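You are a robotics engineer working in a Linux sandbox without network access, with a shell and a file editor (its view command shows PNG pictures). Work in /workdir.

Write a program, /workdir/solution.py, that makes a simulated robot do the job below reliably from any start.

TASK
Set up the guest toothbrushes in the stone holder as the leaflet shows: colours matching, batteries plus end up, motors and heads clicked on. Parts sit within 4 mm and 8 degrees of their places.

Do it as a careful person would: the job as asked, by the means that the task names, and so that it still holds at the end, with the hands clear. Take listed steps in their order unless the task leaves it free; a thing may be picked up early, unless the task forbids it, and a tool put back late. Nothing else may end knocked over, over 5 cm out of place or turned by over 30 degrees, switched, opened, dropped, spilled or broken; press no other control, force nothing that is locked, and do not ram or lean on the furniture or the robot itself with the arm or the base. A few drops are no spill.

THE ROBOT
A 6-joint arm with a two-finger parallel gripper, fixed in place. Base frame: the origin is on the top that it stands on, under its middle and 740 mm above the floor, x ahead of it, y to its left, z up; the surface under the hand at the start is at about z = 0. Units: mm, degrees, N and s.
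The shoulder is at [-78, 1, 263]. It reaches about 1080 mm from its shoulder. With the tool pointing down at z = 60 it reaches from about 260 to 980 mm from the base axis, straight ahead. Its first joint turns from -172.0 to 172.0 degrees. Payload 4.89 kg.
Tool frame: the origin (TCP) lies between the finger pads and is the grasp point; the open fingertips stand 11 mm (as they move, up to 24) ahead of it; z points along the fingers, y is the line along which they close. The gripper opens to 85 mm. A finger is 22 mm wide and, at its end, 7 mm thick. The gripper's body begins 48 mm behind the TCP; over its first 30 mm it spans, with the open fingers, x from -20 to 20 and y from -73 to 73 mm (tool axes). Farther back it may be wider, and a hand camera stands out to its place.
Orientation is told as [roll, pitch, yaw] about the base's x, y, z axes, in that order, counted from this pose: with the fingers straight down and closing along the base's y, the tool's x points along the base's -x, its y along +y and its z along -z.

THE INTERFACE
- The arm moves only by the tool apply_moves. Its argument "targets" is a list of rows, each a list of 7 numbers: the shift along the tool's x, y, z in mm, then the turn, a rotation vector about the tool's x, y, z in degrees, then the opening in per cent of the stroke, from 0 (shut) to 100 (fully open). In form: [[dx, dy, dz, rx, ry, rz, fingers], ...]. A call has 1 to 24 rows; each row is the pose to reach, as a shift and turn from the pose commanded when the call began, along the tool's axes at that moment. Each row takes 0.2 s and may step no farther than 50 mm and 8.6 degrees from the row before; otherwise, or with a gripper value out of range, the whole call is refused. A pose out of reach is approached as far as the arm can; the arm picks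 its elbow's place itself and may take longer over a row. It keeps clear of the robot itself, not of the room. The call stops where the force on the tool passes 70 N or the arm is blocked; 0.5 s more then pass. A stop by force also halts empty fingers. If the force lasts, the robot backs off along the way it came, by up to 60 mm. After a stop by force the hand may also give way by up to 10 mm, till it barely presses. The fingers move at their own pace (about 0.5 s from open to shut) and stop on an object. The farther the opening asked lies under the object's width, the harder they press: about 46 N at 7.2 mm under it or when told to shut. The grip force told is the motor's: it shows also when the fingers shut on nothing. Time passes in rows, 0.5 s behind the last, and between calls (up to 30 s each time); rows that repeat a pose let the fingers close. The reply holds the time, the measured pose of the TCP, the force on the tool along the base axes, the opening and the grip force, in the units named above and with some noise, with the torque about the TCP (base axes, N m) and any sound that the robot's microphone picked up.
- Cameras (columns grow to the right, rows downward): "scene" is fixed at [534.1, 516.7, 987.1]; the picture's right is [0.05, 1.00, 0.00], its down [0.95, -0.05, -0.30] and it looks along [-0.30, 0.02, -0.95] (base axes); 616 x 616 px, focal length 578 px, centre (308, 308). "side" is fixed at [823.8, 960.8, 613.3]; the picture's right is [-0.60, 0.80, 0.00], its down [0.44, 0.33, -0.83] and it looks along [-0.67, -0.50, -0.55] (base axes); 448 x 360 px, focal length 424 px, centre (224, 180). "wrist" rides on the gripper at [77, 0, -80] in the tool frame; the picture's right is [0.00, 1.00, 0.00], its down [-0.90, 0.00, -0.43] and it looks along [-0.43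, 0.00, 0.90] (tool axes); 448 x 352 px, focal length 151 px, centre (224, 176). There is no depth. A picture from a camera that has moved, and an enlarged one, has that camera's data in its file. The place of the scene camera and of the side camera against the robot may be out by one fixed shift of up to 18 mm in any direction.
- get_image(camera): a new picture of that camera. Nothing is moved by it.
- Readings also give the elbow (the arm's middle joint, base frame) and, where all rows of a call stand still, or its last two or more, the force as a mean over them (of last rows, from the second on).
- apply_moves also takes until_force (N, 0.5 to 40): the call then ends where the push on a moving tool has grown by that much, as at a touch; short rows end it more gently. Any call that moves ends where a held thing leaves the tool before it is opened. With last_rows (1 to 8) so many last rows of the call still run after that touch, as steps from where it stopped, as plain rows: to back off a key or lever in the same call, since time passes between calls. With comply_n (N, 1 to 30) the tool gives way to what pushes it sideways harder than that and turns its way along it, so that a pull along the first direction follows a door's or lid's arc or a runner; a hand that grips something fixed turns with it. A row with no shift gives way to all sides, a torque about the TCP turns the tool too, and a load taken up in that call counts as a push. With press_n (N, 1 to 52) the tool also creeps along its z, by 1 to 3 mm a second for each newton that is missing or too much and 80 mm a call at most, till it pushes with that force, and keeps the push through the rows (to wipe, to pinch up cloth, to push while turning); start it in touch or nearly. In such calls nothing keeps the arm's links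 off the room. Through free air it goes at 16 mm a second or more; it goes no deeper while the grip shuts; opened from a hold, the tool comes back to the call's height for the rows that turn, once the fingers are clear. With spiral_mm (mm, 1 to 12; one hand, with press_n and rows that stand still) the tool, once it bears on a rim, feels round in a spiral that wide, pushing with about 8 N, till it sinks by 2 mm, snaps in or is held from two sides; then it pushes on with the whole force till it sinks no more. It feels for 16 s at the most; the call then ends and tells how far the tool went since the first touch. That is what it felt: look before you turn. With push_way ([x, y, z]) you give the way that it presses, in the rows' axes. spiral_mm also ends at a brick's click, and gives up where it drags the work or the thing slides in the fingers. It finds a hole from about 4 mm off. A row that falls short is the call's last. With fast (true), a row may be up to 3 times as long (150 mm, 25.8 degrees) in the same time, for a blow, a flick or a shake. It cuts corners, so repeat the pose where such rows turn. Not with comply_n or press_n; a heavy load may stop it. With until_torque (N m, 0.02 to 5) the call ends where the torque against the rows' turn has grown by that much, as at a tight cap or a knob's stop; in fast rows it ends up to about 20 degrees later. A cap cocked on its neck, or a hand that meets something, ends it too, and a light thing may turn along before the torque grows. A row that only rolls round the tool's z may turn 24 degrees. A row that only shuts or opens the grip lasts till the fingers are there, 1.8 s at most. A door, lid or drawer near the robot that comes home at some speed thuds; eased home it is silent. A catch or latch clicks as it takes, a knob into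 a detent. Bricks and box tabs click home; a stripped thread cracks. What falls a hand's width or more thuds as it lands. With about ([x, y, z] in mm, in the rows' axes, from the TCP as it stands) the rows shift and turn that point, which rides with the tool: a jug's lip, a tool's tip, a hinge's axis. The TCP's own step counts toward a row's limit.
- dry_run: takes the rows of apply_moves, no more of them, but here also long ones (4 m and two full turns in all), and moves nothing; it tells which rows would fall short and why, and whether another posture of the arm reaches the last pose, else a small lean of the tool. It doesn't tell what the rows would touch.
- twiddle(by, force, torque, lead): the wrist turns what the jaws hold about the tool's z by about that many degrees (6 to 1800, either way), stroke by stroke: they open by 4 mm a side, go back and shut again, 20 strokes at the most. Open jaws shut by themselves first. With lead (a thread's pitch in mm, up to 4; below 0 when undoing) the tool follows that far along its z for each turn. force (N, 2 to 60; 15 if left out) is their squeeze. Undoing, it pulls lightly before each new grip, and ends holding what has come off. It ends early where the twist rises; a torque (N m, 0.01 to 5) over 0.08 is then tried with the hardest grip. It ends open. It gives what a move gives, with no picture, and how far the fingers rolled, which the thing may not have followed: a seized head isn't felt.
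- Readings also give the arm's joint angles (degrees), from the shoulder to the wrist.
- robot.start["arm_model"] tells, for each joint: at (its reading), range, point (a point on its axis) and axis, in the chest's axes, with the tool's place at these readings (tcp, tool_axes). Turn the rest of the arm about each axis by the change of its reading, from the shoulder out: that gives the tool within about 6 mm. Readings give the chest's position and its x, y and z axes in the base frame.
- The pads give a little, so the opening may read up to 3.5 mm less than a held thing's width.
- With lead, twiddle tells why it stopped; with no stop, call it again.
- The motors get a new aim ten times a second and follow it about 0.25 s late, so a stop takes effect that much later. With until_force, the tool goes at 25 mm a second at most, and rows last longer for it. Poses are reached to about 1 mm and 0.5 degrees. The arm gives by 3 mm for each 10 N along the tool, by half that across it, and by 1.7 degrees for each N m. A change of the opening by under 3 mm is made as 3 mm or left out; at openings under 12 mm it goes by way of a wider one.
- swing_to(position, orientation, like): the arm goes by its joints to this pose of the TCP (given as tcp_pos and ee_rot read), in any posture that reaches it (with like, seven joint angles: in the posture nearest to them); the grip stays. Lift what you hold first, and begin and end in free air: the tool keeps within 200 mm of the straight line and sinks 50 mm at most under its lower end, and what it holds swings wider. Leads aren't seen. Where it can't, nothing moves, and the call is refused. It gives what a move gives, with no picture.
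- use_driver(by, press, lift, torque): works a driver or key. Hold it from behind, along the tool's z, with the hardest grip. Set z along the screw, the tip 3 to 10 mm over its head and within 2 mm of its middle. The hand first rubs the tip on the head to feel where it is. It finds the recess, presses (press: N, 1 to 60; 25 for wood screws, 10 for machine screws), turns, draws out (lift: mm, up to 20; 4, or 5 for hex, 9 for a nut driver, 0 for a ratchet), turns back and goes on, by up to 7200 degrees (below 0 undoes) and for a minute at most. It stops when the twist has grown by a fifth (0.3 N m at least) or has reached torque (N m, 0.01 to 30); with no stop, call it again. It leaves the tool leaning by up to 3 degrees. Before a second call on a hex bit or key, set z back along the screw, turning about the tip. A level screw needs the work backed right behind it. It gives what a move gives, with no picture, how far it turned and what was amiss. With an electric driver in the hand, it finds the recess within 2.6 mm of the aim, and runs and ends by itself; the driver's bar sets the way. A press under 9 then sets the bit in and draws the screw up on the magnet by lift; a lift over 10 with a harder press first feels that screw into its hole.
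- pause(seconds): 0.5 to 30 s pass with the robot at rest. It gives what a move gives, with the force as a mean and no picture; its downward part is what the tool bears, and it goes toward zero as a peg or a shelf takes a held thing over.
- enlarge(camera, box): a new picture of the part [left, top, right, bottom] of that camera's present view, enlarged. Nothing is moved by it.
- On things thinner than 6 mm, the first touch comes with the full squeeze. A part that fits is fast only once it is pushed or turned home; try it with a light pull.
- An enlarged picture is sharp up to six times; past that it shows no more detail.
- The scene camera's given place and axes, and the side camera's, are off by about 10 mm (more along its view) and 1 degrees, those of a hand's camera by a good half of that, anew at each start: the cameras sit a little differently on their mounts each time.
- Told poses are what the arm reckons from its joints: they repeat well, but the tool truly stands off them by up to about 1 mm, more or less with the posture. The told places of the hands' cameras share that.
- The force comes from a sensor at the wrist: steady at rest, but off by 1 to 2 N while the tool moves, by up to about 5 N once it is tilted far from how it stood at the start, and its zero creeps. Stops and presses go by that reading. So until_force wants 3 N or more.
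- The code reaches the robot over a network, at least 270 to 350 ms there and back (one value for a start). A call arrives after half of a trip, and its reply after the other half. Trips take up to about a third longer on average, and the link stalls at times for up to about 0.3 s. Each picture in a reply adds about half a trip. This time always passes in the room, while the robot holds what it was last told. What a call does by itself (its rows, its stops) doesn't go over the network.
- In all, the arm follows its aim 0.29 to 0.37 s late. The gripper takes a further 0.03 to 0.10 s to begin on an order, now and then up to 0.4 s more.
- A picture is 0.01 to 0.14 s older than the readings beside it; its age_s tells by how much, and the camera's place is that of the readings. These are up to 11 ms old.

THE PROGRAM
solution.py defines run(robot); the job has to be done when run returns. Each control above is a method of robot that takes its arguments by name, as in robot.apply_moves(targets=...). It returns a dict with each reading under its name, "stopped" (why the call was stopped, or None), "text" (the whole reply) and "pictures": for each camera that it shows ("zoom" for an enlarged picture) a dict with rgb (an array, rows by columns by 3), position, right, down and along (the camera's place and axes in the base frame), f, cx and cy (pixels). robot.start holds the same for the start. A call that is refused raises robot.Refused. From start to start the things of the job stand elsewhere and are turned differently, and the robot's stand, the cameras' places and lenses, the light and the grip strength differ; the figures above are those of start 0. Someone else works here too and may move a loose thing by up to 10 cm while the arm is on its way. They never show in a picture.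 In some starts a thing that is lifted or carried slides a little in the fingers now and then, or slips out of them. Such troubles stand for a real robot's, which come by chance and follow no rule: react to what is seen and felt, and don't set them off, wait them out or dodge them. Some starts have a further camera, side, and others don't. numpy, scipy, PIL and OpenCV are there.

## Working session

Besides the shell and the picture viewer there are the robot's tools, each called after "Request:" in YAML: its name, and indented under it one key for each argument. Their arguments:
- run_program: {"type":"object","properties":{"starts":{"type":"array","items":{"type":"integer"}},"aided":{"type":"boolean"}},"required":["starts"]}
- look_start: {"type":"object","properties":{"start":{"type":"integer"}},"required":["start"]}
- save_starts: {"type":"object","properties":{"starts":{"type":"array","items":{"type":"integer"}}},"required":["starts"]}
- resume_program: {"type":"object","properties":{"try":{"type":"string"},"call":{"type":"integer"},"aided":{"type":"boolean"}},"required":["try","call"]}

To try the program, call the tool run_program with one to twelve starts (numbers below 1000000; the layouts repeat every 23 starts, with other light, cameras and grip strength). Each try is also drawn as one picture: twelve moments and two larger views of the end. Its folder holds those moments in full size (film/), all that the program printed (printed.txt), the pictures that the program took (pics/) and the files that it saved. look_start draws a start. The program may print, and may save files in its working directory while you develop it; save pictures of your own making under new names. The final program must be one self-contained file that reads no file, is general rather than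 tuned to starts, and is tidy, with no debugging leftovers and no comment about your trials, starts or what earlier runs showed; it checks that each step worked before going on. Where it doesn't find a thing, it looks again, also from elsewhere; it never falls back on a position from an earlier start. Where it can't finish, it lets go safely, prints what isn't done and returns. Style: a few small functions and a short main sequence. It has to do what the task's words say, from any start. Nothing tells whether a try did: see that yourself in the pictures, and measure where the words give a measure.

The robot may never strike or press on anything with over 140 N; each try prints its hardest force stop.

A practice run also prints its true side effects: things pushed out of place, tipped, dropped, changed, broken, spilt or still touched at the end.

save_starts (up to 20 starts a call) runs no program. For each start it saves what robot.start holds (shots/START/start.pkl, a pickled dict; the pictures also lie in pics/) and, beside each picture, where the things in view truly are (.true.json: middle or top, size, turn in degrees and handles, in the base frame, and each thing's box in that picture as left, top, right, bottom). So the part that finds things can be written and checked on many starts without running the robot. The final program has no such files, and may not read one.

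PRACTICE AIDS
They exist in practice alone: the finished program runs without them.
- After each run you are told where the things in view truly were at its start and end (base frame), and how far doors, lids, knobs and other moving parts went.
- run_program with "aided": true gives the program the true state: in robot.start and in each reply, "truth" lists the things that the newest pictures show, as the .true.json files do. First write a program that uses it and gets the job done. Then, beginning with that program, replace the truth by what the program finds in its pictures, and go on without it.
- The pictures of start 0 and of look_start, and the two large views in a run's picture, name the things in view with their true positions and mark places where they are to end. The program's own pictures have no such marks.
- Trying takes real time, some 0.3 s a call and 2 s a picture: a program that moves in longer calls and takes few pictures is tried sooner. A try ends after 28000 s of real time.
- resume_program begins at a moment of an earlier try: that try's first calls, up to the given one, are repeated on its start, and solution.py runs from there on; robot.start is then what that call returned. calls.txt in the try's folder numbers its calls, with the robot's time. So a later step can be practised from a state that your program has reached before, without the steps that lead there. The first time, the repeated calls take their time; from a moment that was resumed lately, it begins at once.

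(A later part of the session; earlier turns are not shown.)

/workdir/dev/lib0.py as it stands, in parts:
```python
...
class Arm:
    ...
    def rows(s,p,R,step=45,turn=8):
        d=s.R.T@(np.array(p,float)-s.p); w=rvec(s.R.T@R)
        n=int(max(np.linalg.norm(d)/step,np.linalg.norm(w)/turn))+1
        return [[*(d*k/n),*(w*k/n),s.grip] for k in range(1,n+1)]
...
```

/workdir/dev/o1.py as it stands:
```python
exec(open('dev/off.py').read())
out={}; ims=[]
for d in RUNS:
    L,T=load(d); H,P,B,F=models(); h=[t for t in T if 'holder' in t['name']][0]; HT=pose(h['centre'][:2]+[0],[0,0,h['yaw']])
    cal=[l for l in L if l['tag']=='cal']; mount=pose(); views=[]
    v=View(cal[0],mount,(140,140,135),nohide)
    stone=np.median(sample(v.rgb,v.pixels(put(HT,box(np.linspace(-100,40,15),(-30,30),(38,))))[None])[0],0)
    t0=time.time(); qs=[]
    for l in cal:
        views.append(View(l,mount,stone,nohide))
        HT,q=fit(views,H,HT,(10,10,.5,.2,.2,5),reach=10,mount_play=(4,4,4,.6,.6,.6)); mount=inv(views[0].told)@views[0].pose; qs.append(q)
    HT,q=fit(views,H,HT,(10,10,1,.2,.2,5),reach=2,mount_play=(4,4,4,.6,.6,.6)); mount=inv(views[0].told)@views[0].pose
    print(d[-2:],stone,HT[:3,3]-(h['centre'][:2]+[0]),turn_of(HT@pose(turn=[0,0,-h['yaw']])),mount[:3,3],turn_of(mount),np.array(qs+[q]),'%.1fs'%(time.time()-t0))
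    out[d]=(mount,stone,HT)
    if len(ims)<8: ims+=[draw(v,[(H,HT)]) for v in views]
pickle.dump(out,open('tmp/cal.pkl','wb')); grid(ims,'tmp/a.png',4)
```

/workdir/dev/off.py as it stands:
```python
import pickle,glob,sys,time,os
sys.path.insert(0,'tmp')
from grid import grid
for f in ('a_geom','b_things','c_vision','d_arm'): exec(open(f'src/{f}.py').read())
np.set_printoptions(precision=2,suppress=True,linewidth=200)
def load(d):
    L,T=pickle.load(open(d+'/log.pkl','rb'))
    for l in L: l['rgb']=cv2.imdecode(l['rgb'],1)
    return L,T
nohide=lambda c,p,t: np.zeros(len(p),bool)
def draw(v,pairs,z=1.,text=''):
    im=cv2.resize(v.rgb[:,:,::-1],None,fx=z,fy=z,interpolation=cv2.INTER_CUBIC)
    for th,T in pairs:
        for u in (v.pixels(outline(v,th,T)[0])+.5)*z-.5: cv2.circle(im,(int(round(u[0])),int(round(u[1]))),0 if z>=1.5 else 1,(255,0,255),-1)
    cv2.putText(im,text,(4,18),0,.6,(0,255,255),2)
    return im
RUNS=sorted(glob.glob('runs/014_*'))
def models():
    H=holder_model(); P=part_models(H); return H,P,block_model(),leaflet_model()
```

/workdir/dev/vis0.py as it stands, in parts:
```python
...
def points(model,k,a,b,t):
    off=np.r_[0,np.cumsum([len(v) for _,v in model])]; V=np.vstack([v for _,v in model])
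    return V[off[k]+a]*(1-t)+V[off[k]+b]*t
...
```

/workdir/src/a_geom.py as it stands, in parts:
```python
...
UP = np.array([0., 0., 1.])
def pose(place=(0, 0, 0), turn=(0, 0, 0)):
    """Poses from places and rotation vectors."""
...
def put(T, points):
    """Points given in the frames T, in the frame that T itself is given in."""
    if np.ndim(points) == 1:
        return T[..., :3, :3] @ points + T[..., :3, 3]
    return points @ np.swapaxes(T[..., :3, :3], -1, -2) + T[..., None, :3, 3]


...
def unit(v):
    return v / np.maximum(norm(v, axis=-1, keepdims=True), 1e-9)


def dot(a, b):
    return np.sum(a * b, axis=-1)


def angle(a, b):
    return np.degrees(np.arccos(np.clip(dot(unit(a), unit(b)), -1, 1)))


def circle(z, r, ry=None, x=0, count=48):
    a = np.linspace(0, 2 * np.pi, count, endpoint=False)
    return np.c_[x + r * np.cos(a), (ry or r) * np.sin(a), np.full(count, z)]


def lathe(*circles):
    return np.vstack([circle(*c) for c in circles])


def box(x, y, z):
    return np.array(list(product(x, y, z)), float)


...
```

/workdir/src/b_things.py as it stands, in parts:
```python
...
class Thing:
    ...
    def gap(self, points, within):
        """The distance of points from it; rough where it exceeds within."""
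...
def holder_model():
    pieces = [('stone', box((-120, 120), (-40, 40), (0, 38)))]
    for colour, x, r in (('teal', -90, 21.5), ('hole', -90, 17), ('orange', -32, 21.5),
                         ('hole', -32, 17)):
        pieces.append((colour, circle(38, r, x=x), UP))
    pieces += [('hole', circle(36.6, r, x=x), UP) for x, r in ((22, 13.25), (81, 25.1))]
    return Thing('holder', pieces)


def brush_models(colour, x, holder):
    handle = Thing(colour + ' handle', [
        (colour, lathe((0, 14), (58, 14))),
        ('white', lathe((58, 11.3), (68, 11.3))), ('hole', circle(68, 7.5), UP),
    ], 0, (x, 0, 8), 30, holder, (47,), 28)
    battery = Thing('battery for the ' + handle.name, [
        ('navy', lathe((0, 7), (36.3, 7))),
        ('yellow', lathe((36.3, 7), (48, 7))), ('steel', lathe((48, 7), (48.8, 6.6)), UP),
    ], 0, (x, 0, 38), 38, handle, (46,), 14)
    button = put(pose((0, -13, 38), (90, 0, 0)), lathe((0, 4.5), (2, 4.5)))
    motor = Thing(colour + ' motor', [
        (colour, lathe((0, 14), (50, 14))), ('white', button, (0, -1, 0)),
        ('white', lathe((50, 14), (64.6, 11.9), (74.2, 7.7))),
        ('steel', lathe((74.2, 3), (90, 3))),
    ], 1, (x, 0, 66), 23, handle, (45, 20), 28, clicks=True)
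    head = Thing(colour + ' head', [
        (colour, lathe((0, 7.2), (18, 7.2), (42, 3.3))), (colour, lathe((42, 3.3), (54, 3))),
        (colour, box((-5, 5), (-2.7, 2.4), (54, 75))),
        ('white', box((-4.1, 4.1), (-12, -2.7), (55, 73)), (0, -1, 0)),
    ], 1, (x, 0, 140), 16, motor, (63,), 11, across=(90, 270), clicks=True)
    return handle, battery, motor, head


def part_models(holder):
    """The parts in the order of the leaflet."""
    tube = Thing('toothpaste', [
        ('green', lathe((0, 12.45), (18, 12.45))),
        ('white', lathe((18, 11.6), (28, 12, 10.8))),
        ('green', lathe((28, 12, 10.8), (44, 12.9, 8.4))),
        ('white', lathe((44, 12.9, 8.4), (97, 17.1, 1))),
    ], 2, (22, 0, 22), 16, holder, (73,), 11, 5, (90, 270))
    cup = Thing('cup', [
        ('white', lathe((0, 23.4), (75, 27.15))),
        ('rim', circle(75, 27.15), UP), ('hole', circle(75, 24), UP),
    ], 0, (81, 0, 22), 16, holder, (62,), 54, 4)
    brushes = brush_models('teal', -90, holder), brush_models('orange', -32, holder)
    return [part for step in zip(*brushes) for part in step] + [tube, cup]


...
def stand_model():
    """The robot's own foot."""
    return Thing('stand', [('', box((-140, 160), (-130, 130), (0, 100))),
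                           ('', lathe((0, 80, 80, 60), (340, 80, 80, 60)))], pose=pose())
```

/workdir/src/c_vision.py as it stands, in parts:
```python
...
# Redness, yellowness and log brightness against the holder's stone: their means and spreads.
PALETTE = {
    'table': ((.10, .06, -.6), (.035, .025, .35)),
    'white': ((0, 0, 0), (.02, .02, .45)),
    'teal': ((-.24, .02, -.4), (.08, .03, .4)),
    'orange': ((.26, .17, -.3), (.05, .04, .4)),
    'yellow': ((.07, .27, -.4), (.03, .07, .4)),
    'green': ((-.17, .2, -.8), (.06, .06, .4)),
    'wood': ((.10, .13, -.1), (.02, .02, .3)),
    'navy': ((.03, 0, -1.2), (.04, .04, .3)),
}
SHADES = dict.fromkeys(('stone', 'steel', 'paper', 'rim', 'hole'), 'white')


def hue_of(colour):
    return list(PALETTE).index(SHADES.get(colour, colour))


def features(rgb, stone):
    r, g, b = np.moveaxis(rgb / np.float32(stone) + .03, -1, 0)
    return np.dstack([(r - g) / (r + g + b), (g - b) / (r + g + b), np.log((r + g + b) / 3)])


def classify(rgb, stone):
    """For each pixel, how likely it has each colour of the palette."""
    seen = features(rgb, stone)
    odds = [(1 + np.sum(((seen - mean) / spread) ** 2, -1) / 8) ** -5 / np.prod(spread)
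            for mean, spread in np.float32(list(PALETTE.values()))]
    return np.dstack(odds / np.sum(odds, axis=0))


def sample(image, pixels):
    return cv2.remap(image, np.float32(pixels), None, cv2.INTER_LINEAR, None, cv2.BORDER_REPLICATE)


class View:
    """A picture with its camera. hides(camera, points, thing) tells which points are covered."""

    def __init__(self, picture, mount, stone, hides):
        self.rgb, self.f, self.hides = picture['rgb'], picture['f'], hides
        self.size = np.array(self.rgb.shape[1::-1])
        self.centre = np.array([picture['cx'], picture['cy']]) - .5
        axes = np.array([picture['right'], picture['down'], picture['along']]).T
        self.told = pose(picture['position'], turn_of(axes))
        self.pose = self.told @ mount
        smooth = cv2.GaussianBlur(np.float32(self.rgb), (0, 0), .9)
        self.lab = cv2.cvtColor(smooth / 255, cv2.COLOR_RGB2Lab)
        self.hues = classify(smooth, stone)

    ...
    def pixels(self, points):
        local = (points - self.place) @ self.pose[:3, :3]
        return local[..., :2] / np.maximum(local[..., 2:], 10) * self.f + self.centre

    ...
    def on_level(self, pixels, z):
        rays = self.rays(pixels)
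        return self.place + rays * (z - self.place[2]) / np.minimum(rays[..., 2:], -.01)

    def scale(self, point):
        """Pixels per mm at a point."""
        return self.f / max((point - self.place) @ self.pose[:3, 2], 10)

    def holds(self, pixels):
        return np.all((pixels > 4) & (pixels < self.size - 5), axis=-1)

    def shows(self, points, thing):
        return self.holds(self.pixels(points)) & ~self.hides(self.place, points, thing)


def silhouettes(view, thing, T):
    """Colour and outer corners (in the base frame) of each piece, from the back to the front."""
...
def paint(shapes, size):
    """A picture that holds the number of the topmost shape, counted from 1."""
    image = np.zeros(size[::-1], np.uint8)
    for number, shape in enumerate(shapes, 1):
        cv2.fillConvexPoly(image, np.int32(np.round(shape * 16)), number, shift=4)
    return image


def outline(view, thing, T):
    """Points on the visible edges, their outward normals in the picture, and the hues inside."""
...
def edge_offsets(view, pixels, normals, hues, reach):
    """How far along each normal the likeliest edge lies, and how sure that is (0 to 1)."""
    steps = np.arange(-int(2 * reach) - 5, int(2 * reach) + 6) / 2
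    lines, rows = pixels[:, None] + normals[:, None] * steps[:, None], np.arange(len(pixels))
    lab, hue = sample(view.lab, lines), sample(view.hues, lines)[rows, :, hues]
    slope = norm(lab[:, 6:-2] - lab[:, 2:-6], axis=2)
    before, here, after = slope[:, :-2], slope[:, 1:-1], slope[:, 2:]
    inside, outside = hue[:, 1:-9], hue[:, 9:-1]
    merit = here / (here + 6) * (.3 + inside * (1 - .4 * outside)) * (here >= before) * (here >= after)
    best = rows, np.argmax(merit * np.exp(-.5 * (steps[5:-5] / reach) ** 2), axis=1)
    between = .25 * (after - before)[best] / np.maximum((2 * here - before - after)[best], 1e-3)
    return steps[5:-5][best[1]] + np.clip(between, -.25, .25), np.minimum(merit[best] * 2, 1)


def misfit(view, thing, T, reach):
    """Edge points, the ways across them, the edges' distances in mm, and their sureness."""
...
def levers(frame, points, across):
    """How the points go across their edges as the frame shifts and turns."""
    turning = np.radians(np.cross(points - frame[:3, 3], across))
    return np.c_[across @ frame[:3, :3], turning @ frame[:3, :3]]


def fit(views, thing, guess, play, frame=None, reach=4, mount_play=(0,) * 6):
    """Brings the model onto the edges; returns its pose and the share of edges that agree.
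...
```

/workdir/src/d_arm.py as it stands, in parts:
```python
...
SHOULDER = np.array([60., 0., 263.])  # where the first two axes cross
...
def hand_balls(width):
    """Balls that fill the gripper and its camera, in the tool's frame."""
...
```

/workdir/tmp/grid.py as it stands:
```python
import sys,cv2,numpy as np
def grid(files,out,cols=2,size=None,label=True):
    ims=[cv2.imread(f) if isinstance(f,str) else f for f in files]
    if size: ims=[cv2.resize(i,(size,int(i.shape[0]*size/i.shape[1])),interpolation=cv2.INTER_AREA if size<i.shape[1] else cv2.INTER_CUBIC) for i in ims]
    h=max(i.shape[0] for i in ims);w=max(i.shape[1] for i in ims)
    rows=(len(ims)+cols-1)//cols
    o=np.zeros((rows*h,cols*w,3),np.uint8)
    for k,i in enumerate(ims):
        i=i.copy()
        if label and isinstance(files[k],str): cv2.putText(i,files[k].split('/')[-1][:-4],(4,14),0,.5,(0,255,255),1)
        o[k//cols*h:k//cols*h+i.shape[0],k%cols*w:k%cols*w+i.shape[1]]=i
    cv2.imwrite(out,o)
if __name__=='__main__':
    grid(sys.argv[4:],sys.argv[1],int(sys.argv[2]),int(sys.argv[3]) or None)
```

View /workdir/tmp/a.png

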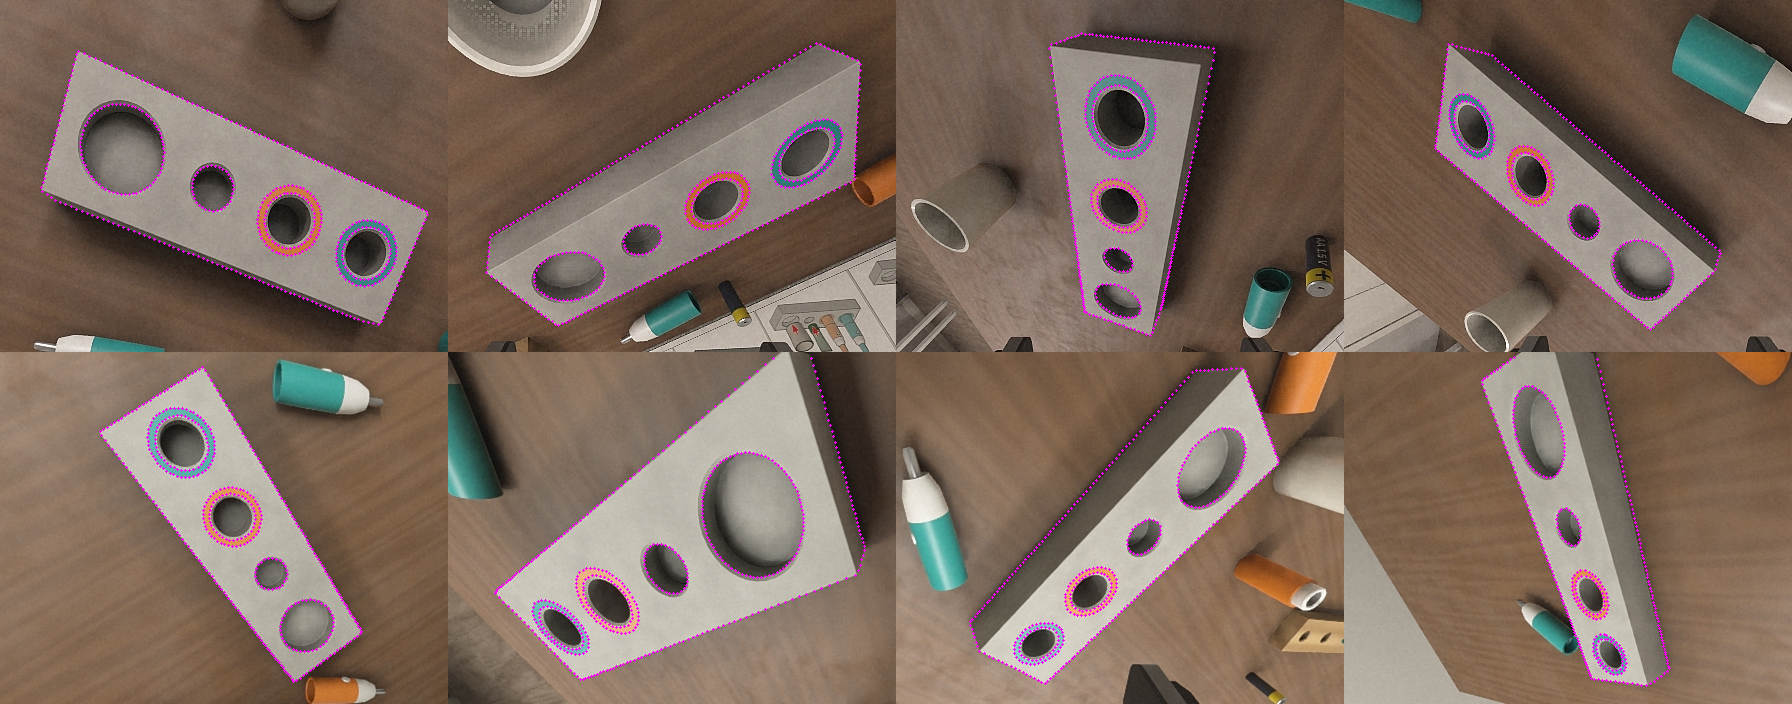

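```bash
cd /workdir && python3 - <<'E'
s=open('src/c_vision.py').read()
s=s.replace('''class View:
    """A picture with its camera. hides(camera, points, thing) tells which points are covered."""

    def __init__(self, picture, mount, stone, hides):
        self.rgb, self.f, self.hides = picture['rgb'], picture['f'], hides
''','''def covered(points, cameras, things):
    """Which points the things hide from the cameras."""
    marks = points[..., None, :] + unit(cameras - points)[..., None, :] * np.geomspace(
        [2], [250], 50)
    return np.any([(thing.gap(marks, 1) < -.3).any(-1) for thing in things], axis=0)


class View:
    """A picture, its camera, and the things and the balls of the hand that may be in the way."""

    def __init__(self, picture, mount, stone, things, balls):
        self.rgb, self.f, self.things, self.balls = picture['rgb'], picture['f'], things, balls
''').replace('''        return self.holds(self.pixels(points)) & ~self.hides(self.place, points, thing)
''','''        """Which points of a thing are in sight."""
        others = [other for other in self.things if other is not thing and other.pose is not None]
        sights, balls = points - self.place, self.balls[:, :3] - self.place
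        along = np.clip(unit(sights) @ balls.T, 0, norm(sights, axis=1, keepdims=True))
        misses = norm(unit(sights)[:, None] * along[..., None] - balls, axis=2) > self.balls[:, 3]
        return self.holds(self.pixels(points)) & misses.all(1) & ~covered(points, self.place, others)
''')
open('src/c_vision.py','w').write(s)
E
cat >> dev/off.py <<'E'
def mkview(l,mount,stone,things):
    b=np.zeros((0,4))
    if l['tag']!='scene':
        b=hand_balls(l['width']); b=b[b[:,2]>-90]; b[:,:3]=put(l['tool'],b[:,:3])
    return View(l,mount,stone,things,b)
def world(d):
    """things at (roughly) their true poses"""
    L,T=load(d); mount,stone,HT=pickle.load(open('tmp/cal.pkl','rb'))[d]; H,P,B,F=models(); H.pose=HT; things=[H,B,F,*P,stand_model()]; free=list(P); views={}
    for t in T:
        c=np.array(t['centre'],float); n=t['name'].split()[-1]; R=pose(c*[1,1,0],[0,0,t['yaw']])
        if n=='block': B.pose=R
        elif n=='leaflet': F.pose=R@pose((0,-96,0))
        elif n!='holder':
            vs=[mkview(l,mount,stone,things) for l in L if l.get('aim') is not None and l['aim']['centre']==t['centre']]
            cand=[p for p in free if (p.name.startswith('batt') if n=='battery' else p.name.endswith(n) and not p.name.startswith('batt'))]
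            h=sum(sample(v.hues,v.pixels(c+[[0,0,0],[0,0,-10]])[None])[0].sum(0) for v in vs)
            p=cand[0] if n=='battery' or h[hue_of('teal')]>h[hue_of('orange')] else cand[-1]; free.remove(p); views[p]=vs
            p.pose=R@pose((-45,0,14),(0,90,0)) if n=='motor' else R@pose((0,2.4,20)) if n=='head' else R
    return L,things,views,mount,stone
E
sed -i 's/View(cal\[0\],mount,(140,140,135),nohide)/mkview(cal[0],mount,(140,140,135),[stand_model()])/; s/View(l,mount,stone,nohide)/mkview(l,mount,stone,[stand_model()])/' dev/o1.py
cat > dev/o2.py <<'E'
exec(open('dev/off.py').read())
from collections import defaultdict
S=defaultdict(list); E=defaultdict(list); ims=[]; poses={}
for d in RUNS:
    L,things,views,mount,stone=world(d)
    for p,vs in views.items():
        T,q=fit(vs,p,p.pose,(5,5,0,0,0,5)); 
        if q<.2: print(d,p.name,q); p.pose=None; continue
        ones=[fit([v],p,T,(5,5,0,0,0,5),reach=2) for v in vs]; T6,q6=fit(vs,p,T,(5,5,5,8,8,8))
        E[p.name.replace('orange ','').replace('teal ','')[:7]].append([norm((ones[0][0]-ones[1][0])[:3,3]),norm(put(T,p.middle)-p.centre),q,min(o[1] for o in ones),put(T6,p.middle)[2]-put(T,p.middle)[2],angle(T6[:3,2],T[:3,2])])
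        p.pose=T
    poses[d]=[t.pose for t in things]
    for p,vs in list(views.items())+[(things[1],views[things[9]])]+[(things[0],[mkview(l,mount,stone,things) for l in L if l['tag']=='cal'])]:
        if p.pose is None: continue
        for v in vs:
            cs,hs=zip(*silhouettes(v,p,p.pose)); top=paint([v.pixels(h) for h in hs],v.size); f=features(cv2.GaussianBlur(np.float32(v.rgb),(0,0),.9),stone)
            for k,c in enumerate(cs,1):
                m=cv2.erode(np.uint8(top==k),np.ones((5,5)))>0; x=f[m]
                if len(x): S[c+(':'+p.name.split()[-1] if c in('white','hole') else '')].append(x[np.random.randint(len(x),size=100)])
            S['table'].append(f[top==0][np.random.randint((top==0).sum(),size=100)])
        if d==RUNS[1] and p in views: ims+=[draw(v,[(p,p.pose)]) for v in vs[:2]]
for k,e in E.items(): e=np.array(e); print(k,'dviews,dtruth,q,qmin,dz,tilt med',np.median(e,0),'min',e.min(0),'max',e.max(0))
for k,x in S.items():
    x=np.vstack(x); print('%-18s'%k,*[np.percentile(x[:,i],[5,16,50,84,95]).round(3 if i<2 else 2)*(100 if i<2 else 1) for i in range(3)])
pickle.dump(dict(S),open('tmp/col.pkl','wb')); pickle.dump(poses,open('tmp/poses.pkl','wb')); grid(ims,'tmp/a.png',5,390)
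E
python3 dev/o2.py
```

```text
handle dviews,dtruth,q,qmin,dz,tilt med [ 0.68  0.52  0.7   0.73 -0.28  0.6 ] min [ 0.14  0.11  0.63  0.6  -0.88  0.02] max [1.61 1.27 0.82 0.82 0.77 1.21]
battery dviews,dtruth,q,qmin,dz,tilt med [0.74 0.51 0.76 0.84 0.45 0.55] min [ 0.21  0.17  0.56  0.75 -0.05  0.13] max [2.58 1.5  0.85 0.89 1.75 0.97]
toothpa dviews,dtruth,q,qmin,dz,tilt med [0.78 0.54 0.64 0.68 0.46 0.14] min [ 0.35  0.06  0.54  0.57 -0.31  0.07] max [1.73 1.17 0.7  0.76 1.57 0.25]
cup dviews,dtruth,q,qmin,dz,tilt med [0.86 0.65 0.68 0.81 0.48 0.15] min [ 0.1   0.37  0.47  0.04 -0.01  0.03] max [1.64 1.53 0.82 0.86 1.17 0.41]
motor dviews,dtruth,q,qmin,dz,tilt med [ 0.95  0.63  0.68  0.71 -0.13  1.13] min [ 0.03  0.18  0.54  0.59 -0.83  0.67] max [2.01 1.43 0.74 0.76 1.12 1.66]
head dviews,dtruth,q,qmin,dz,tilt med [0.71 0.77 0.79 0.81 0.23 0.29] min [ 0.05  0.24  0.65  0.64 -0.58  0.05] max [1.56 1.46 0.87 0.88 1.02 0.84]
teal               [-24.4 -23.2 -19.9 -14.1 -10.6] [-2.9 -1.  -0.2  2.3  3.4] [-0.99 -0.82 -0.48 -0.2  -0.01]
white:handle       [-1.  -0.6 -0.1  2.2  3.8] [-3.5 -1.1 -0.2  1.3  2.1] [-0.41 -0.23  0.11  0.3   0.44]
hole:handle        [-18.4 -12.1   0.4  16.6  24.7] [-3.  -0.5  0.6  4.9 10.5] [-1.58 -1.39 -0.75 -0.39 -0.23]
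table              [1.7 4.7 7.1 8.4 9.7] [0.2 2.  4.5 6.  6.9] [-0.97 -0.77 -0.55 -0.28 -0.09]
navy               [-0.   0.9  3.2  5.3  6.8] [-5.2 -4.1 -1.2  1.   2.6] [-1.56 -1.44 -1.22 -0.97 -0.59]
yellow             [3.8 4.8 5.9 7.5 9.1] [10.3 21.5 26.9 30.  30.7] [-1.05 -0.76 -0.54 -0.29 -0.17]
steel              [-1.4 -0.7  0.1  1.5  3. ] [-4.  -2.1 -0.4  0.4  1.2] [-0.62 -0.44 -0.23  0.21  0.39]
orange             [12.2 16.1 20.9 23.2 24.4] [ 7.1 11.3 15.2 17.4 18.6] [-0.86 -0.7  -0.34 -0.09  0.03]
green              [-17.4 -15.4 -11.2  -2.9   0.3] [ 1.3  5.2 12.9 14.5 15.3] [-1.32 -1.15 -0.8  -0.4   0.02]
white:toothpaste   [-16.4 -13.3  -1.5   0.2   1.5] [-0.4  0.6  3.1 11.1 12.7] [-1.38 -1.02 -0.35  0.13  0.22]
white:cup          [0.8 1.3 2.4 4.4 7. ] [-1.1  1.   2.2  3.5  4.9] [-0.66 -0.51 -0.26  0.04  0.15]
rim                [-1.  -0.4  0.1  0.8  3.1] [-3.6 -0.9  0.3  0.9  1.6] [-0.17  0.    0.18  0.37  0.53]
hole:cup           [0.1 0.4 0.9 1.7 3.7] [-1.6  0.8  1.7  2.6  3.3] [-0.9  -0.74 -0.49 -0.22 -0.05]
white:motor        [-16.1  -0.9  -0.    6.   21.6] [-3.4 -1.   0.1  3.2 12.2] [-1.31 -0.97  0.01  0.3   0.39]
white:head         [-0.8 -0.5  0.1  1.1  2.7] [-3.9 -0.9 -0.2  0.6  1.5] [-0.35 -0.18  0.09  0.26  0.43]
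wood               [0.1 5.4 6.8 8.1 9.9] [0.6 4.1 7.3 8.7 9.4] [-0.93 -0.57 -0.26 -0.08  0.16]
hole:block         [-22.2 -17.3   6.9  21.9  23. ] [-0.1  1.5  7.6 15.7 18.3] [-1.1  -0.85 -0.49 -0.21 -0.03]
stone              [-0.3 -0.2  0.   1.5  2.6] [-3.8 -0.3  0.1  0.6  2.1] [-0.77 -0.25  0.01  0.08  0.37]
hole:holder        [-0.5 -0.2  0.2  1.2  2.6] [-3.3 -0.3  0.3  1.1  1.7] [-1.44 -1.24 -0.76 -0.3  -0.1 ]
```

View /workdir/tmp/a.png

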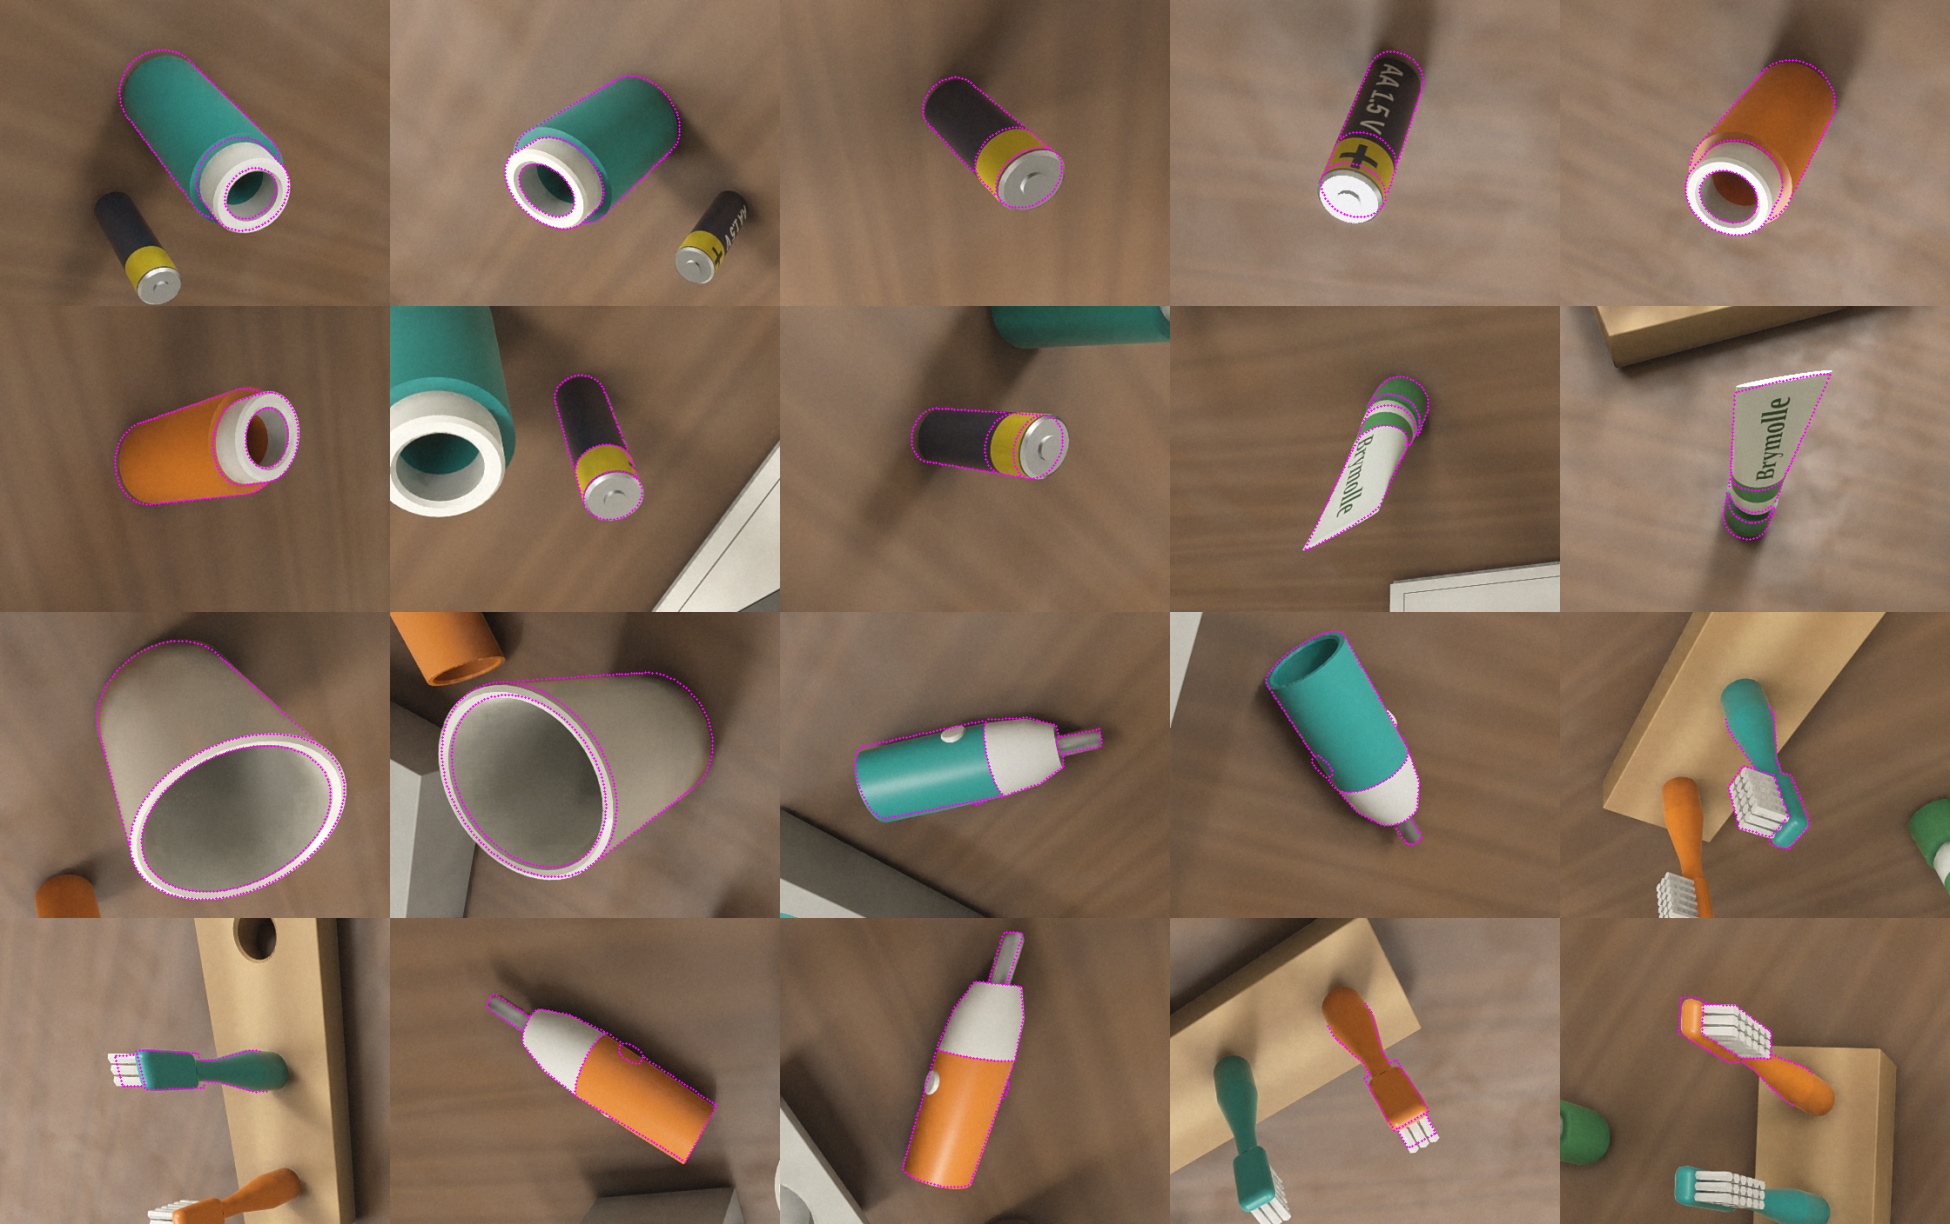

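```bash
cd /workdir && cat > dev/o3.py <<'E'
exec(open('dev/off.py').read())
PO=pickle.load(open('tmp/poses.pkl','rb'))
for d in RUNS:
    L,things,views,mount,stone=world(d)
    for t,p in zip(things,PO[d]): t.pose=p
    W=[l for l in L if l['tag']!='scene']; E=np.array([(inv(l['tool'])@pose(l['position']))[:3,3] for l in W]); sway=norm(E-np.median(E,0),axis=1)
    views[things[0]]=[mkview(l,mount,stone,things) for l in L if l['tag']=='cal']
    items=[(p,vs) for p,vs in views.items() if p.pose is not None]; rows=[];offs=[];ws=[]
    for k,(p,vs) in enumerate(items):
        for v in vs:
            P,a,o,s=misfit(v,p,p.pose,1.5); J=np.zeros((len(P),3*len(items)+9)); J[:,9+3*k:12+3*k]=levers(pose(p.centre),P,a)[:,[0,1,5]]*5
            J[:,:6]=-levers(v.pose,P,a)*[4,4,4,1,1,1]; J[:,6]=a[:,2]*2
            loc=(P-v.place)@v.pose[:3,:3]; J[:,7]=dot((loc*[1,1,0])@v.pose[:3,:3].T,a)*.01
            sc=v.f/loc[:,2]; dl=sample(v.lab,v.pixels(P+a*(o+2.5/sc)[:,None])[None])[0,:,0]-sample(v.lab,v.pixels(P+a*(o-2.5/sc)[:,None])[None])[0,:,0]
            J[:,8]=np.clip(dl/25,-1,1)/sc
            rows.append(J);offs.append(o);ws.append(s)
    J=np.vstack(rows);o=np.concatenate(offs);s=np.concatenate(ws);r=o
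    for _ in range(8):
        w=J.T*s/(1+(r/.4)**2); x=np.linalg.solve(w@J+np.eye(J.shape[1]),w@o); r=o-J@x
    print(d[-2:],'sway',np.percentile(sway,[50,90,100]),'dmount',x[:6]*[4,4,4,1,1,1],'z %.2f f%% %.2f bleed %.2f px'%(x[6]*2,x[7],x[8]),'res %.2f -> %.2f'%(np.median(abs(o)),np.median(abs(r))))
E
python3 dev/o3.py
```

```text
46 sway [0.4  0.65 0.81] dmount [ 0.54  0.34  0.67  0.08 -0.14  0.06] z 0.09 f% -0.10 bleed 0.21 px res 0.18 -> 0.15
47 sway [0.45 0.76 0.99] dmount [-0.15 -1.15  1.46 -0.18 -0.01  0.05] z -0.07 f% -0.54 bleed 0.13 px res 0.22 -> 0.21
48 sway [0.46 0.74 0.87] dmount [ 0.33 -1.46  0.95 -0.18 -0.08  0.01] z -0.54 f% -0.14 bleed 0.13 px res 0.21 -> 0.18
50 sway [0.39 0.67 0.93] dmount [-0.74 -0.37 -0.24 -0.06  0.11 -0.  ] z 0.13 f% 0.00 bleed 0.05 px res 0.20 -> 0.16
55 sway [0.3  0.55 0.73] dmount [-0.36  0.21  0.6   0.04  0.03  0.18] z -0.02 f% -0.11 bleed 0.25 px res 0.22 -> 0.16
58 sway [0.4  0.64 1.06] dmount [-0.05  0.35 -0.3   0.01 -0.01 -0.06] z 0.48 f% 0.06 bleed 0.14 px res 0.18 -> 0.17
59 sway [0.32 0.5  0.65] dmount [ 0.09  0.08  1.08  0.   -0.02 -0.08] z 0.10 f% -0.51 bleed 0.05 px res 0.19 -> 0.18
60 sway [0.35 0.57 1.05] dmount [ 0.21 -0.11  0.66 -0.05 -0.05 -0.06] z 0.33 f% -0.35 bleed 0.10 px res 0.20 -> 0.20
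63 sway [0.38 0.64 0.84] dmount [ 0.27 -0.36 -0.08 -0.04 -0.05  0.01] z -0.21 f% 0.16 bleed 0.12 px res 0.16 -> 0.16
64 sway [0.3  0.95 1.18] dmount [-0.76 -0.35  1.2  -0.01  0.14 -0.09] z 0.21 f% -0.38 bleed 0.26 px res 0.21 -> 0.18
67 sway [0.43 0.67 0.83] dmount [-0.47 -0.49  0.25 -0.05  0.05  0.03] z -0.22 f% 0.05 bleed 0.18 px res 0.18 -> 0.17
68 sway [0.32 0.84 1.14] dmount [-0.29 -0.14  0.45 -0.01  0.03  0.  ] z 0.12 f% -0.10 bleed 0.16 px res 0.19 -> 0.17
```

```bash
cd /workdir && python3 -c "
import pickle,glob
print({(round(pickle.load(open(f,'rb'))['pictures']['wrist']['f'],1)) for f in glob.glob('shots/*/start.pkl')})"
cat > dev/o4.py <<'E'
exec(open('dev/off.py').read())
from collections import defaultdict
PO=pickle.load(open('tmp/poses.pkl','rb')); S=defaultdict(list)
for d in RUNS:
    L,things,views,mount,stone=world(d)
    for t,p in zip(things,PO[d]): t.pose=p
    for p,vs in views.items():
        if p.pose is None: continue
        for v in vs:
            T,q=fit([v],p,p.pose,(3,3,0,0,0,3),reach=2)
            if q<.4: continue
            P,n,h=outline(v,p,T); o,s=edge_offsets(v,v.pixels(P),n,h,1.5*v.scale(p.centre)); _,a,om,_=misfit(v,p,T,1.5)
            S[p.name.replace('orange ','').replace('teal ','')[:7]].append(np.c_[put(inv(T),P),abs(om)*np.sign(o),s])
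for k,x in S.items():
    x=np.vstack(x); x=x[x[:,4]>.3]; print(k); r=np.hypot(x[:,0],x[:,1]).round(0); z=x[:,2].round(1)
    zs,c=np.unique(z,return_counts=True); rims=zs[c>len(z)/90]
    print('  rims',' '.join('z%g r%g:%+.2f'%(a,b,np.median(x[(z==a)&(r==b),3])) for a in rims for b in np.unique(r[z==a]) if ((z==a)&(r==b)).sum()>60))
    o=~np.isin(z,rims); print('  side',' '.join('%d:%+.2f'%(a,np.median(x[o&(z>=a)&(z<a+6),3])) for a in range(0,96,6) if (o&(z>=a)&(z<a+6)).sum()>20))
E
python3 dev/o4.py
```

```text
{150.6}
handle
  rims z0 r14:-0.80 z58 r11:-0.33 z58 r14:+0.20 z68 r7:+0.03 z68 r11:-0.14
  side 0:-0.00 6:+0.03 12:+0.03 18:+0.02 24:+0.02 30:+0.03 36:+0.03 42:+0.03 48:+0.03 54:+0.01 60:-0.02 66:-0.02
battery
  rims z0 r7:-0.31 z36.3 r7:+0.13 z48 r7:-0.07 z48.8 r7:-0.04
  side 0:-0.09 6:-0.05 12:-0.02 18:+0.01 24:+0.02 30:+0.02 36:+0.16 42:+0.21 48:-0.09
toothpa
  rims z0 r12:-0.02 z18 r12:-0.66 z28 r11:-0.34 z28 r12:+0.92 z44 r9:+0.14 z44 r10:+0.09 z44 r11:+0.06 z44 r12:+0.03 z44 r13:-0.01
  side 0:+0.29 6:+0.23 12:+0.25 18:-0.18 24:-0.51 30:-0.02 36:+0.01 42:+0.18 48:+0.06 54:-0.04 60:-0.14 66:-0.20 72:-0.20 78:-0.11 84:-0.03 90:+0.05
cup
  rims z0 r23:-0.15 z75 r24:+0.04 z75 r27:+0.05
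  side 0:-0.65 6:+0.17 12:+0.18 18:+0.11 24:+0.08 30:+0.06 36:+0.02 42:+0.00 48:-0.02 54:-0.02 60:-0.07 66:-0.35
motor
  rims z0 r14:+0.10 z50 r14:-0.20 z74.2 r3:+0.36 z74.2 r8:-0.03 z90 r3:-0.57
  side 0:+0.11 6:+0.13 12:+0.13 18:+0.13 24:+0.06 30:-0.07 36:-0.24 42:-0.31 48:-0.33 54:-0.15 60:+0.00 66:+0.01 72:+0.06 78:-0.02 84:-0.18
head
  rims z0 r7:+0.01 z18 r7:-0.06 z54 r5:+0.10 z55 r12:-0.08 z73 r3:+0.02 z73 r4:+0.13 z73 r12:+0.08 z75 r3:-0.54 z75 r4:-0.67 z75 r5:-0.57
  side 6:-0.07 12:-0.06 18:-0.05 24:-0.05 30:-0.04 36:-0.03 42:+0.17 48:-0.00 54:-0.06 60:-0.05 66:-0.07 72:-0.29
```

```bash
cd /workdir && python3 - <<'E'
import re
s=open('src/b_things.py').read()
s=s.replace("""        (colour, lathe((0, 14), (58, 14))),
        ('white', lathe((58, 11.3), (68, 11.3))), ('hole', circle(68, 7.5), UP),""","""        (colour, lathe((0, 12.8), (1.5, 14), (58.3, 14))),
        ('white', lathe((58.3, 11.25), (68, 11.2))), ('hole', circle(68, 7.5), UP),""")
s=s.replace("""        ('navy', lathe((0, 7), (36.3, 7))),
        ('yellow', lathe((36.3, 7), (48, 7))), ('steel', lathe((48, 7), (48.8, 6.6)), UP),""","""        ('navy', lathe((0, 6.6), (.7, 7), (36.3, 7))),
        ('yellow', lathe((36.3, 7.1), (48, 7.1))), ('steel', lathe((48, 7), (48.8, 6.6)), UP),""")
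s=s.replace("""        (colour, lathe((0, 14), (50, 14))), ('white', button, (0, -1, 0)),
        ('white', lathe((50, 14), (64.6, 11.9), (74.2, 7.7))),
        ('steel', lathe((74.2, 3), (90, 3))),""","""        (colour, lathe((0, 14.1), (24, 14.05), (50, 13.65))), ('white', button, (0, -1, 0)),
        ('white', lathe((50, 13.7), (64.6, 11.9), (74.2, 7.7))),
        ('steel', lathe((74.2, 3), (88.5, 3), (90, 2))),""")
s=s.replace("(54, 75))),","(54, 74.3))),")
s=s.replace("""        ('green', lathe((0, 12.45), (18, 12.45))),
        ('white', lathe((18, 11.6), (28, 12, 10.8))),
        ('green', lathe((28, 12, 10.8), (44, 12.9, 8.4))),""","""        ('green', lathe((0, 12.5), (18, 12.6))),
        ('white', lathe((18.5, 11.2), (28, 12, 10.6))),
        ('green', lathe((28, 12.4, 10.6), (44, 12.9, 8.4))),""")
s=s.replace("""    pieces = [('stone', box((-120, 120), (-40, 40), (0, 38)))]
""","""    slab = box((-120, 120), (-40, 40), (0, 38))
    pieces = [('stone', slab), ('white', slab[1::2], UP)]
""")
open('src/b_things.py','w').write(s)
s=open('src/c_vision.py').read()
a=s.index('PALETTE = {'); b=s.index('SHADES')
s=s[:a]+"""PALETTE = {
    'table': ((.08, .055, -.6), (.013, .013, .2)),
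    'sheen': ((.048, .022, -.33), (.015, .015, .2)),
    'shadow': ((.07, .035, -.95), (.017, .02, .17)),
    'wood': ((.068, .08, -.15), (.012, .013, .18)),
    'white': ((.002, .004, -.1), (.012, .016, .35)),
    'teal': ((-.18, 0, -.5), (.055, .022, .32)),
    'orange': ((.2, .145, -.3), (.038, .033, .3)),
    'yellow': ((.06, .24, -.53), (.018, .06, .28)),
    'green': ((-.11, .125, -.85), (.045, .028, .3)),
    'navy': ((.032, -.013, -1.25), (.022, .026, .22)),
}
"""+s[b:]
s+='''def match(view, thing, T, slide):
    """Slides the painted model over the picture's hues; returns the best score and that pose."""
    centre = put(T, thing.middle)
    colours, hulls = zip(*silhouettes(view, thing, T))
    shrink = min(1, 40 / thing.size.max() / view.scale(centre))
    margin = int(min(slide * view.scale(centre) * shrink, 60)) + 1
    shapes = [np.clip(view.pixels(hull), -view.size, 2 * view.size) * shrink for hull in hulls]
    corner = np.vstack(shapes).min(0) - 4
    size = np.int32(np.vstack(shapes).max(0) - corner) + 5
    painted = np.array([-1, *map(hue_of, colours)])[paint([s - corner for s in shapes], size)]
    crop, scores, total = np.c_[np.eye(2) * shrink, margin - corner], 0, 0
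    for hue in np.unique(painted)[1:]:
        inside = np.float32(painted == hue)
        around = cv2.dilate(inside, np.ones((7, 7))) - inside
        seen = cv2.warpAffine(view.hues[hue], crop, size + 2 * margin)
        pattern, weight = inside / inside.sum() - around / around.sum(), inside.sum() ** .5
        scores, total = scores + weight * cv2.matchTemplate(seen, pattern, cv2.TM_CCORR), total + weight
    _, score, _, where = cv2.minMaxLoc(scores / total)
    pixel = view.pixels(centre) + (np.array(where) - margin) / shrink
    return score, pose(view.on_level(pixel, centre[2]) - centre) @ T


def search(view, thing, attitudes):
    """Scores and poses, the best first, for the thing in any of the attitudes."""
    pixels = np.argwhere(view.hues[hue_of(thing.pieces[0][0])] > .6)[::3, ::-1]
    places, cell = view.on_level(pixels, 25), max(50, thing.size.max() / 3)
    near = norm(places - SHOULDER, axis=1) < 1200
    _, groups, counts = np.unique(np.round(places[near] / cell) @ (1, 1000, 0),
                                  return_inverse=True, return_counts=True)
    found = []
    for group in np.flatnonzero(counts > 2):
        seed = pixels[near][groups == group].mean(0)
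        for attitude in attitudes:
            centre = put(attitude, thing.middle)
            T = pose(view.on_level(seed, centre[2]) - centre) @ attitude
            found.append(match(view, thing, T, cell * .7))
    found = [match(view, thing, T, cell / 4) for _, T in sorted(found, key=lambda f: -f[0])[:30]]
    return sorted(found, key=lambda f: -f[0])


'''
s=s.replace("return np.dstack(odds / np.sum(odds, axis=0))","return odds / np.sum(odds, axis=0)")
s=s.replace("""    lab, hue = sample(view.lab, lines), sample(view.hues, lines)[rows, :, hues]
""","""    lab = sample(view.lab, lines)
    hue = np.array([sample(layer, lines) for layer in view.hues])[hues, rows]
""").replace('"""For each pixel, how likely it has each colour of the palette."""','"""For each hue of the palette, how likely each pixel has it."""')
open('src/c_vision.py','w').write(s)
s=open('dev/off.py').read()
s=s.replace("sample(v.hues,v.pixels","sample(np.dstack(v.hues),v.pixels")
open('dev/off.py','w').write(s)
E
sed -i 's/(10,10,.5,.2,.2,5)/(10,10,.1,.05,.05,5)/; s/(10,10,1,.2,.2,5)/(10,10,.1,.05,.05,5)/' dev/o1.py; python3 dev/o1.py | cut -c1-120; python3 dev/o2.py | head -6
cat > dev/o5.py <<'E'
exec(open('dev/off.py').read())
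COL=np.array([[60,40,30],[90,70,70],[40,25,20],[220,180,100],[255,255,255],[0,220,220],[255,110,0],[255,255,0],[0,200,0],[0,0,255]])
ims=[]
for d,idx in ((RUNS[1],(1,3)),(RUNS[10],(8,11)),(RUNS[5],(1,6)),(RUNS[11],(8,13))):
    L,things,views,mount,stone=world(d)
    for i in idx:
        v=mkview(L[i],mount,stone,things); ims+=[v.rgb[:,:,::-1],np.uint8(np.dstack(v.hues)@COL)[:,:,::-1]]
grid(ims,'tmp/a.png',4)
E
python3 dev/o5.py
```

```text
46 [162. 153. 143.] [ 0.61 -0.23  0.01] [-0.03  0.02  0.4 ] [-5.1   1.32 -4.67] [ 0.17 -0.13 -0.2 ] [0.92 0.85 0.84 0.82
47 [189.  184.5 173.5] [0.13 0.06 0.05] [-0.01  0.   -0.11] [-0.86  2.02  7.16] [-0.2  -0.51 -0.13] [0.92 0.85 0.8  0.78
48 [191.5 181.5 159. ] [-0.58 -0.93  0.02] [-0.03  0.03  0.44] [-1.43  0.32 -5.09] [-0.64 -0.25  0.08] [0.91 0.85 0.81 0
50 [146. 150. 146.] [-0.45 -0.04  0.02] [ 0.02  0.03 -0.55] [ -0.53   3.41 -10.1 ] [0.68 0.7  0.14] [0.92 0.83 0.82 0.83
55 [153. 148. 134.] [-0.18  0.45 -0.01] [ 0.02  0.02 -0.29] [3.18 0.81 6.75] [0.09 0.68 0.27] [0.94 0.89 0.86 0.84 0.84]
58 [159.5 151.  133.5] [0.16 0.22 0.01] [ 0.    0.01 -0.37] [ 0.79 -1.82  1.02] [-0.06 -0.48 -0.39] [0.84 0.85 0.84 0.83
59 [178.  164.5 146.5] [ 0.73 -0.8   0.  ] [ 0.01 -0.01  0.24] [ 6.31 -1.2  -7.82] [-0.03 -0.05  0.31] [0.9  0.9  0.88 0
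60 [165. 158. 145.] [0.63 0.03 0.04] [ 0.    0.02 -0.21] [ 2.53 -6.93  9.91] [ 0.05 -0.57 -0.01] [0.93 0.92 0.88 0.84 0.
63 [175.  168.5 154.5] [ 0.7  -0.13 -0.  ] [ 0.02 -0.01  0.04] [-1.72 -1.58 -3.27] [-0.04 -0.2   0.27] [0.91 0.89 0.87 0
64 [186.5 176.5 165.5] [-0.26  0.02  0.05] [ 0.03 -0.   -0.06] [4.23 0.92 5.02] [-0.23  0.46  0.13] [0.96 0.84 0.8  0.79
67 [111.  118.5  98. ] [ 0.1   0.79 -0.01] [ 0.01  0.02 -0.12] [ 1.58  4.16 12.2 ] [-0.35  0.46 -0.11] [0.95 0.85 0.81 0
68 [195. 177. 162.] [-0.73 -0.68  0.02] [-0.01  0.02  0.33] [ -2.36  -0.31 -10.85] [-0.22  0.47  0.5 ] [0.95 0.83 0.81 0
handle dviews,dtruth,q,qmin,dz,tilt med [ 0.66  0.54  0.76  0.8  -0.55  0.2 ] min [ 0.14  0.09  0.69  0.67 -1.17  0.02] max [1.37 1.18 0.85 0.88 0.01 0.52]
battery dviews,dtruth,q,qmin,dz,tilt med [0.55 0.51 0.75 0.78 0.28 0.17] min [ 0.06  0.2   0.59  0.75 -0.65  0.02] max [1.05 1.28 0.82 0.83 0.94 0.42]
toothpa dviews,dtruth,q,qmin,dz,tilt med [0.6  0.64 0.68 0.69 0.15 0.12] min [ 0.28  0.23  0.53  0.58 -0.64  0.01] max [1.22 0.97 0.75 0.78 0.98 0.26]
cup dviews,dtruth,q,qmin,dz,tilt med [0.5  0.64 0.75 0.78 0.1  0.11] min [ 0.07  0.22  0.45  0.03 -0.34  0.  ] max [1.11 1.36 0.79 0.82 0.69 0.28]
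motor dviews,dtruth,q,qmin,dz,tilt med [ 0.65  0.63  0.74  0.77 -0.37  0.96] min [ 0.25  0.18  0.63  0.62 -0.78  0.61] max [1.62 1.27 0.8  0.82 0.33 1.26]
head dviews,dtruth,q,qmin,dz,tilt med [ 0.44  0.7   0.83  0.84 -0.09  0.26] min [ 0.17  0.06  0.73  0.71 -1.09  0.03] max [1.38 1.45 0.91 0.9  0.5  0.73]
```

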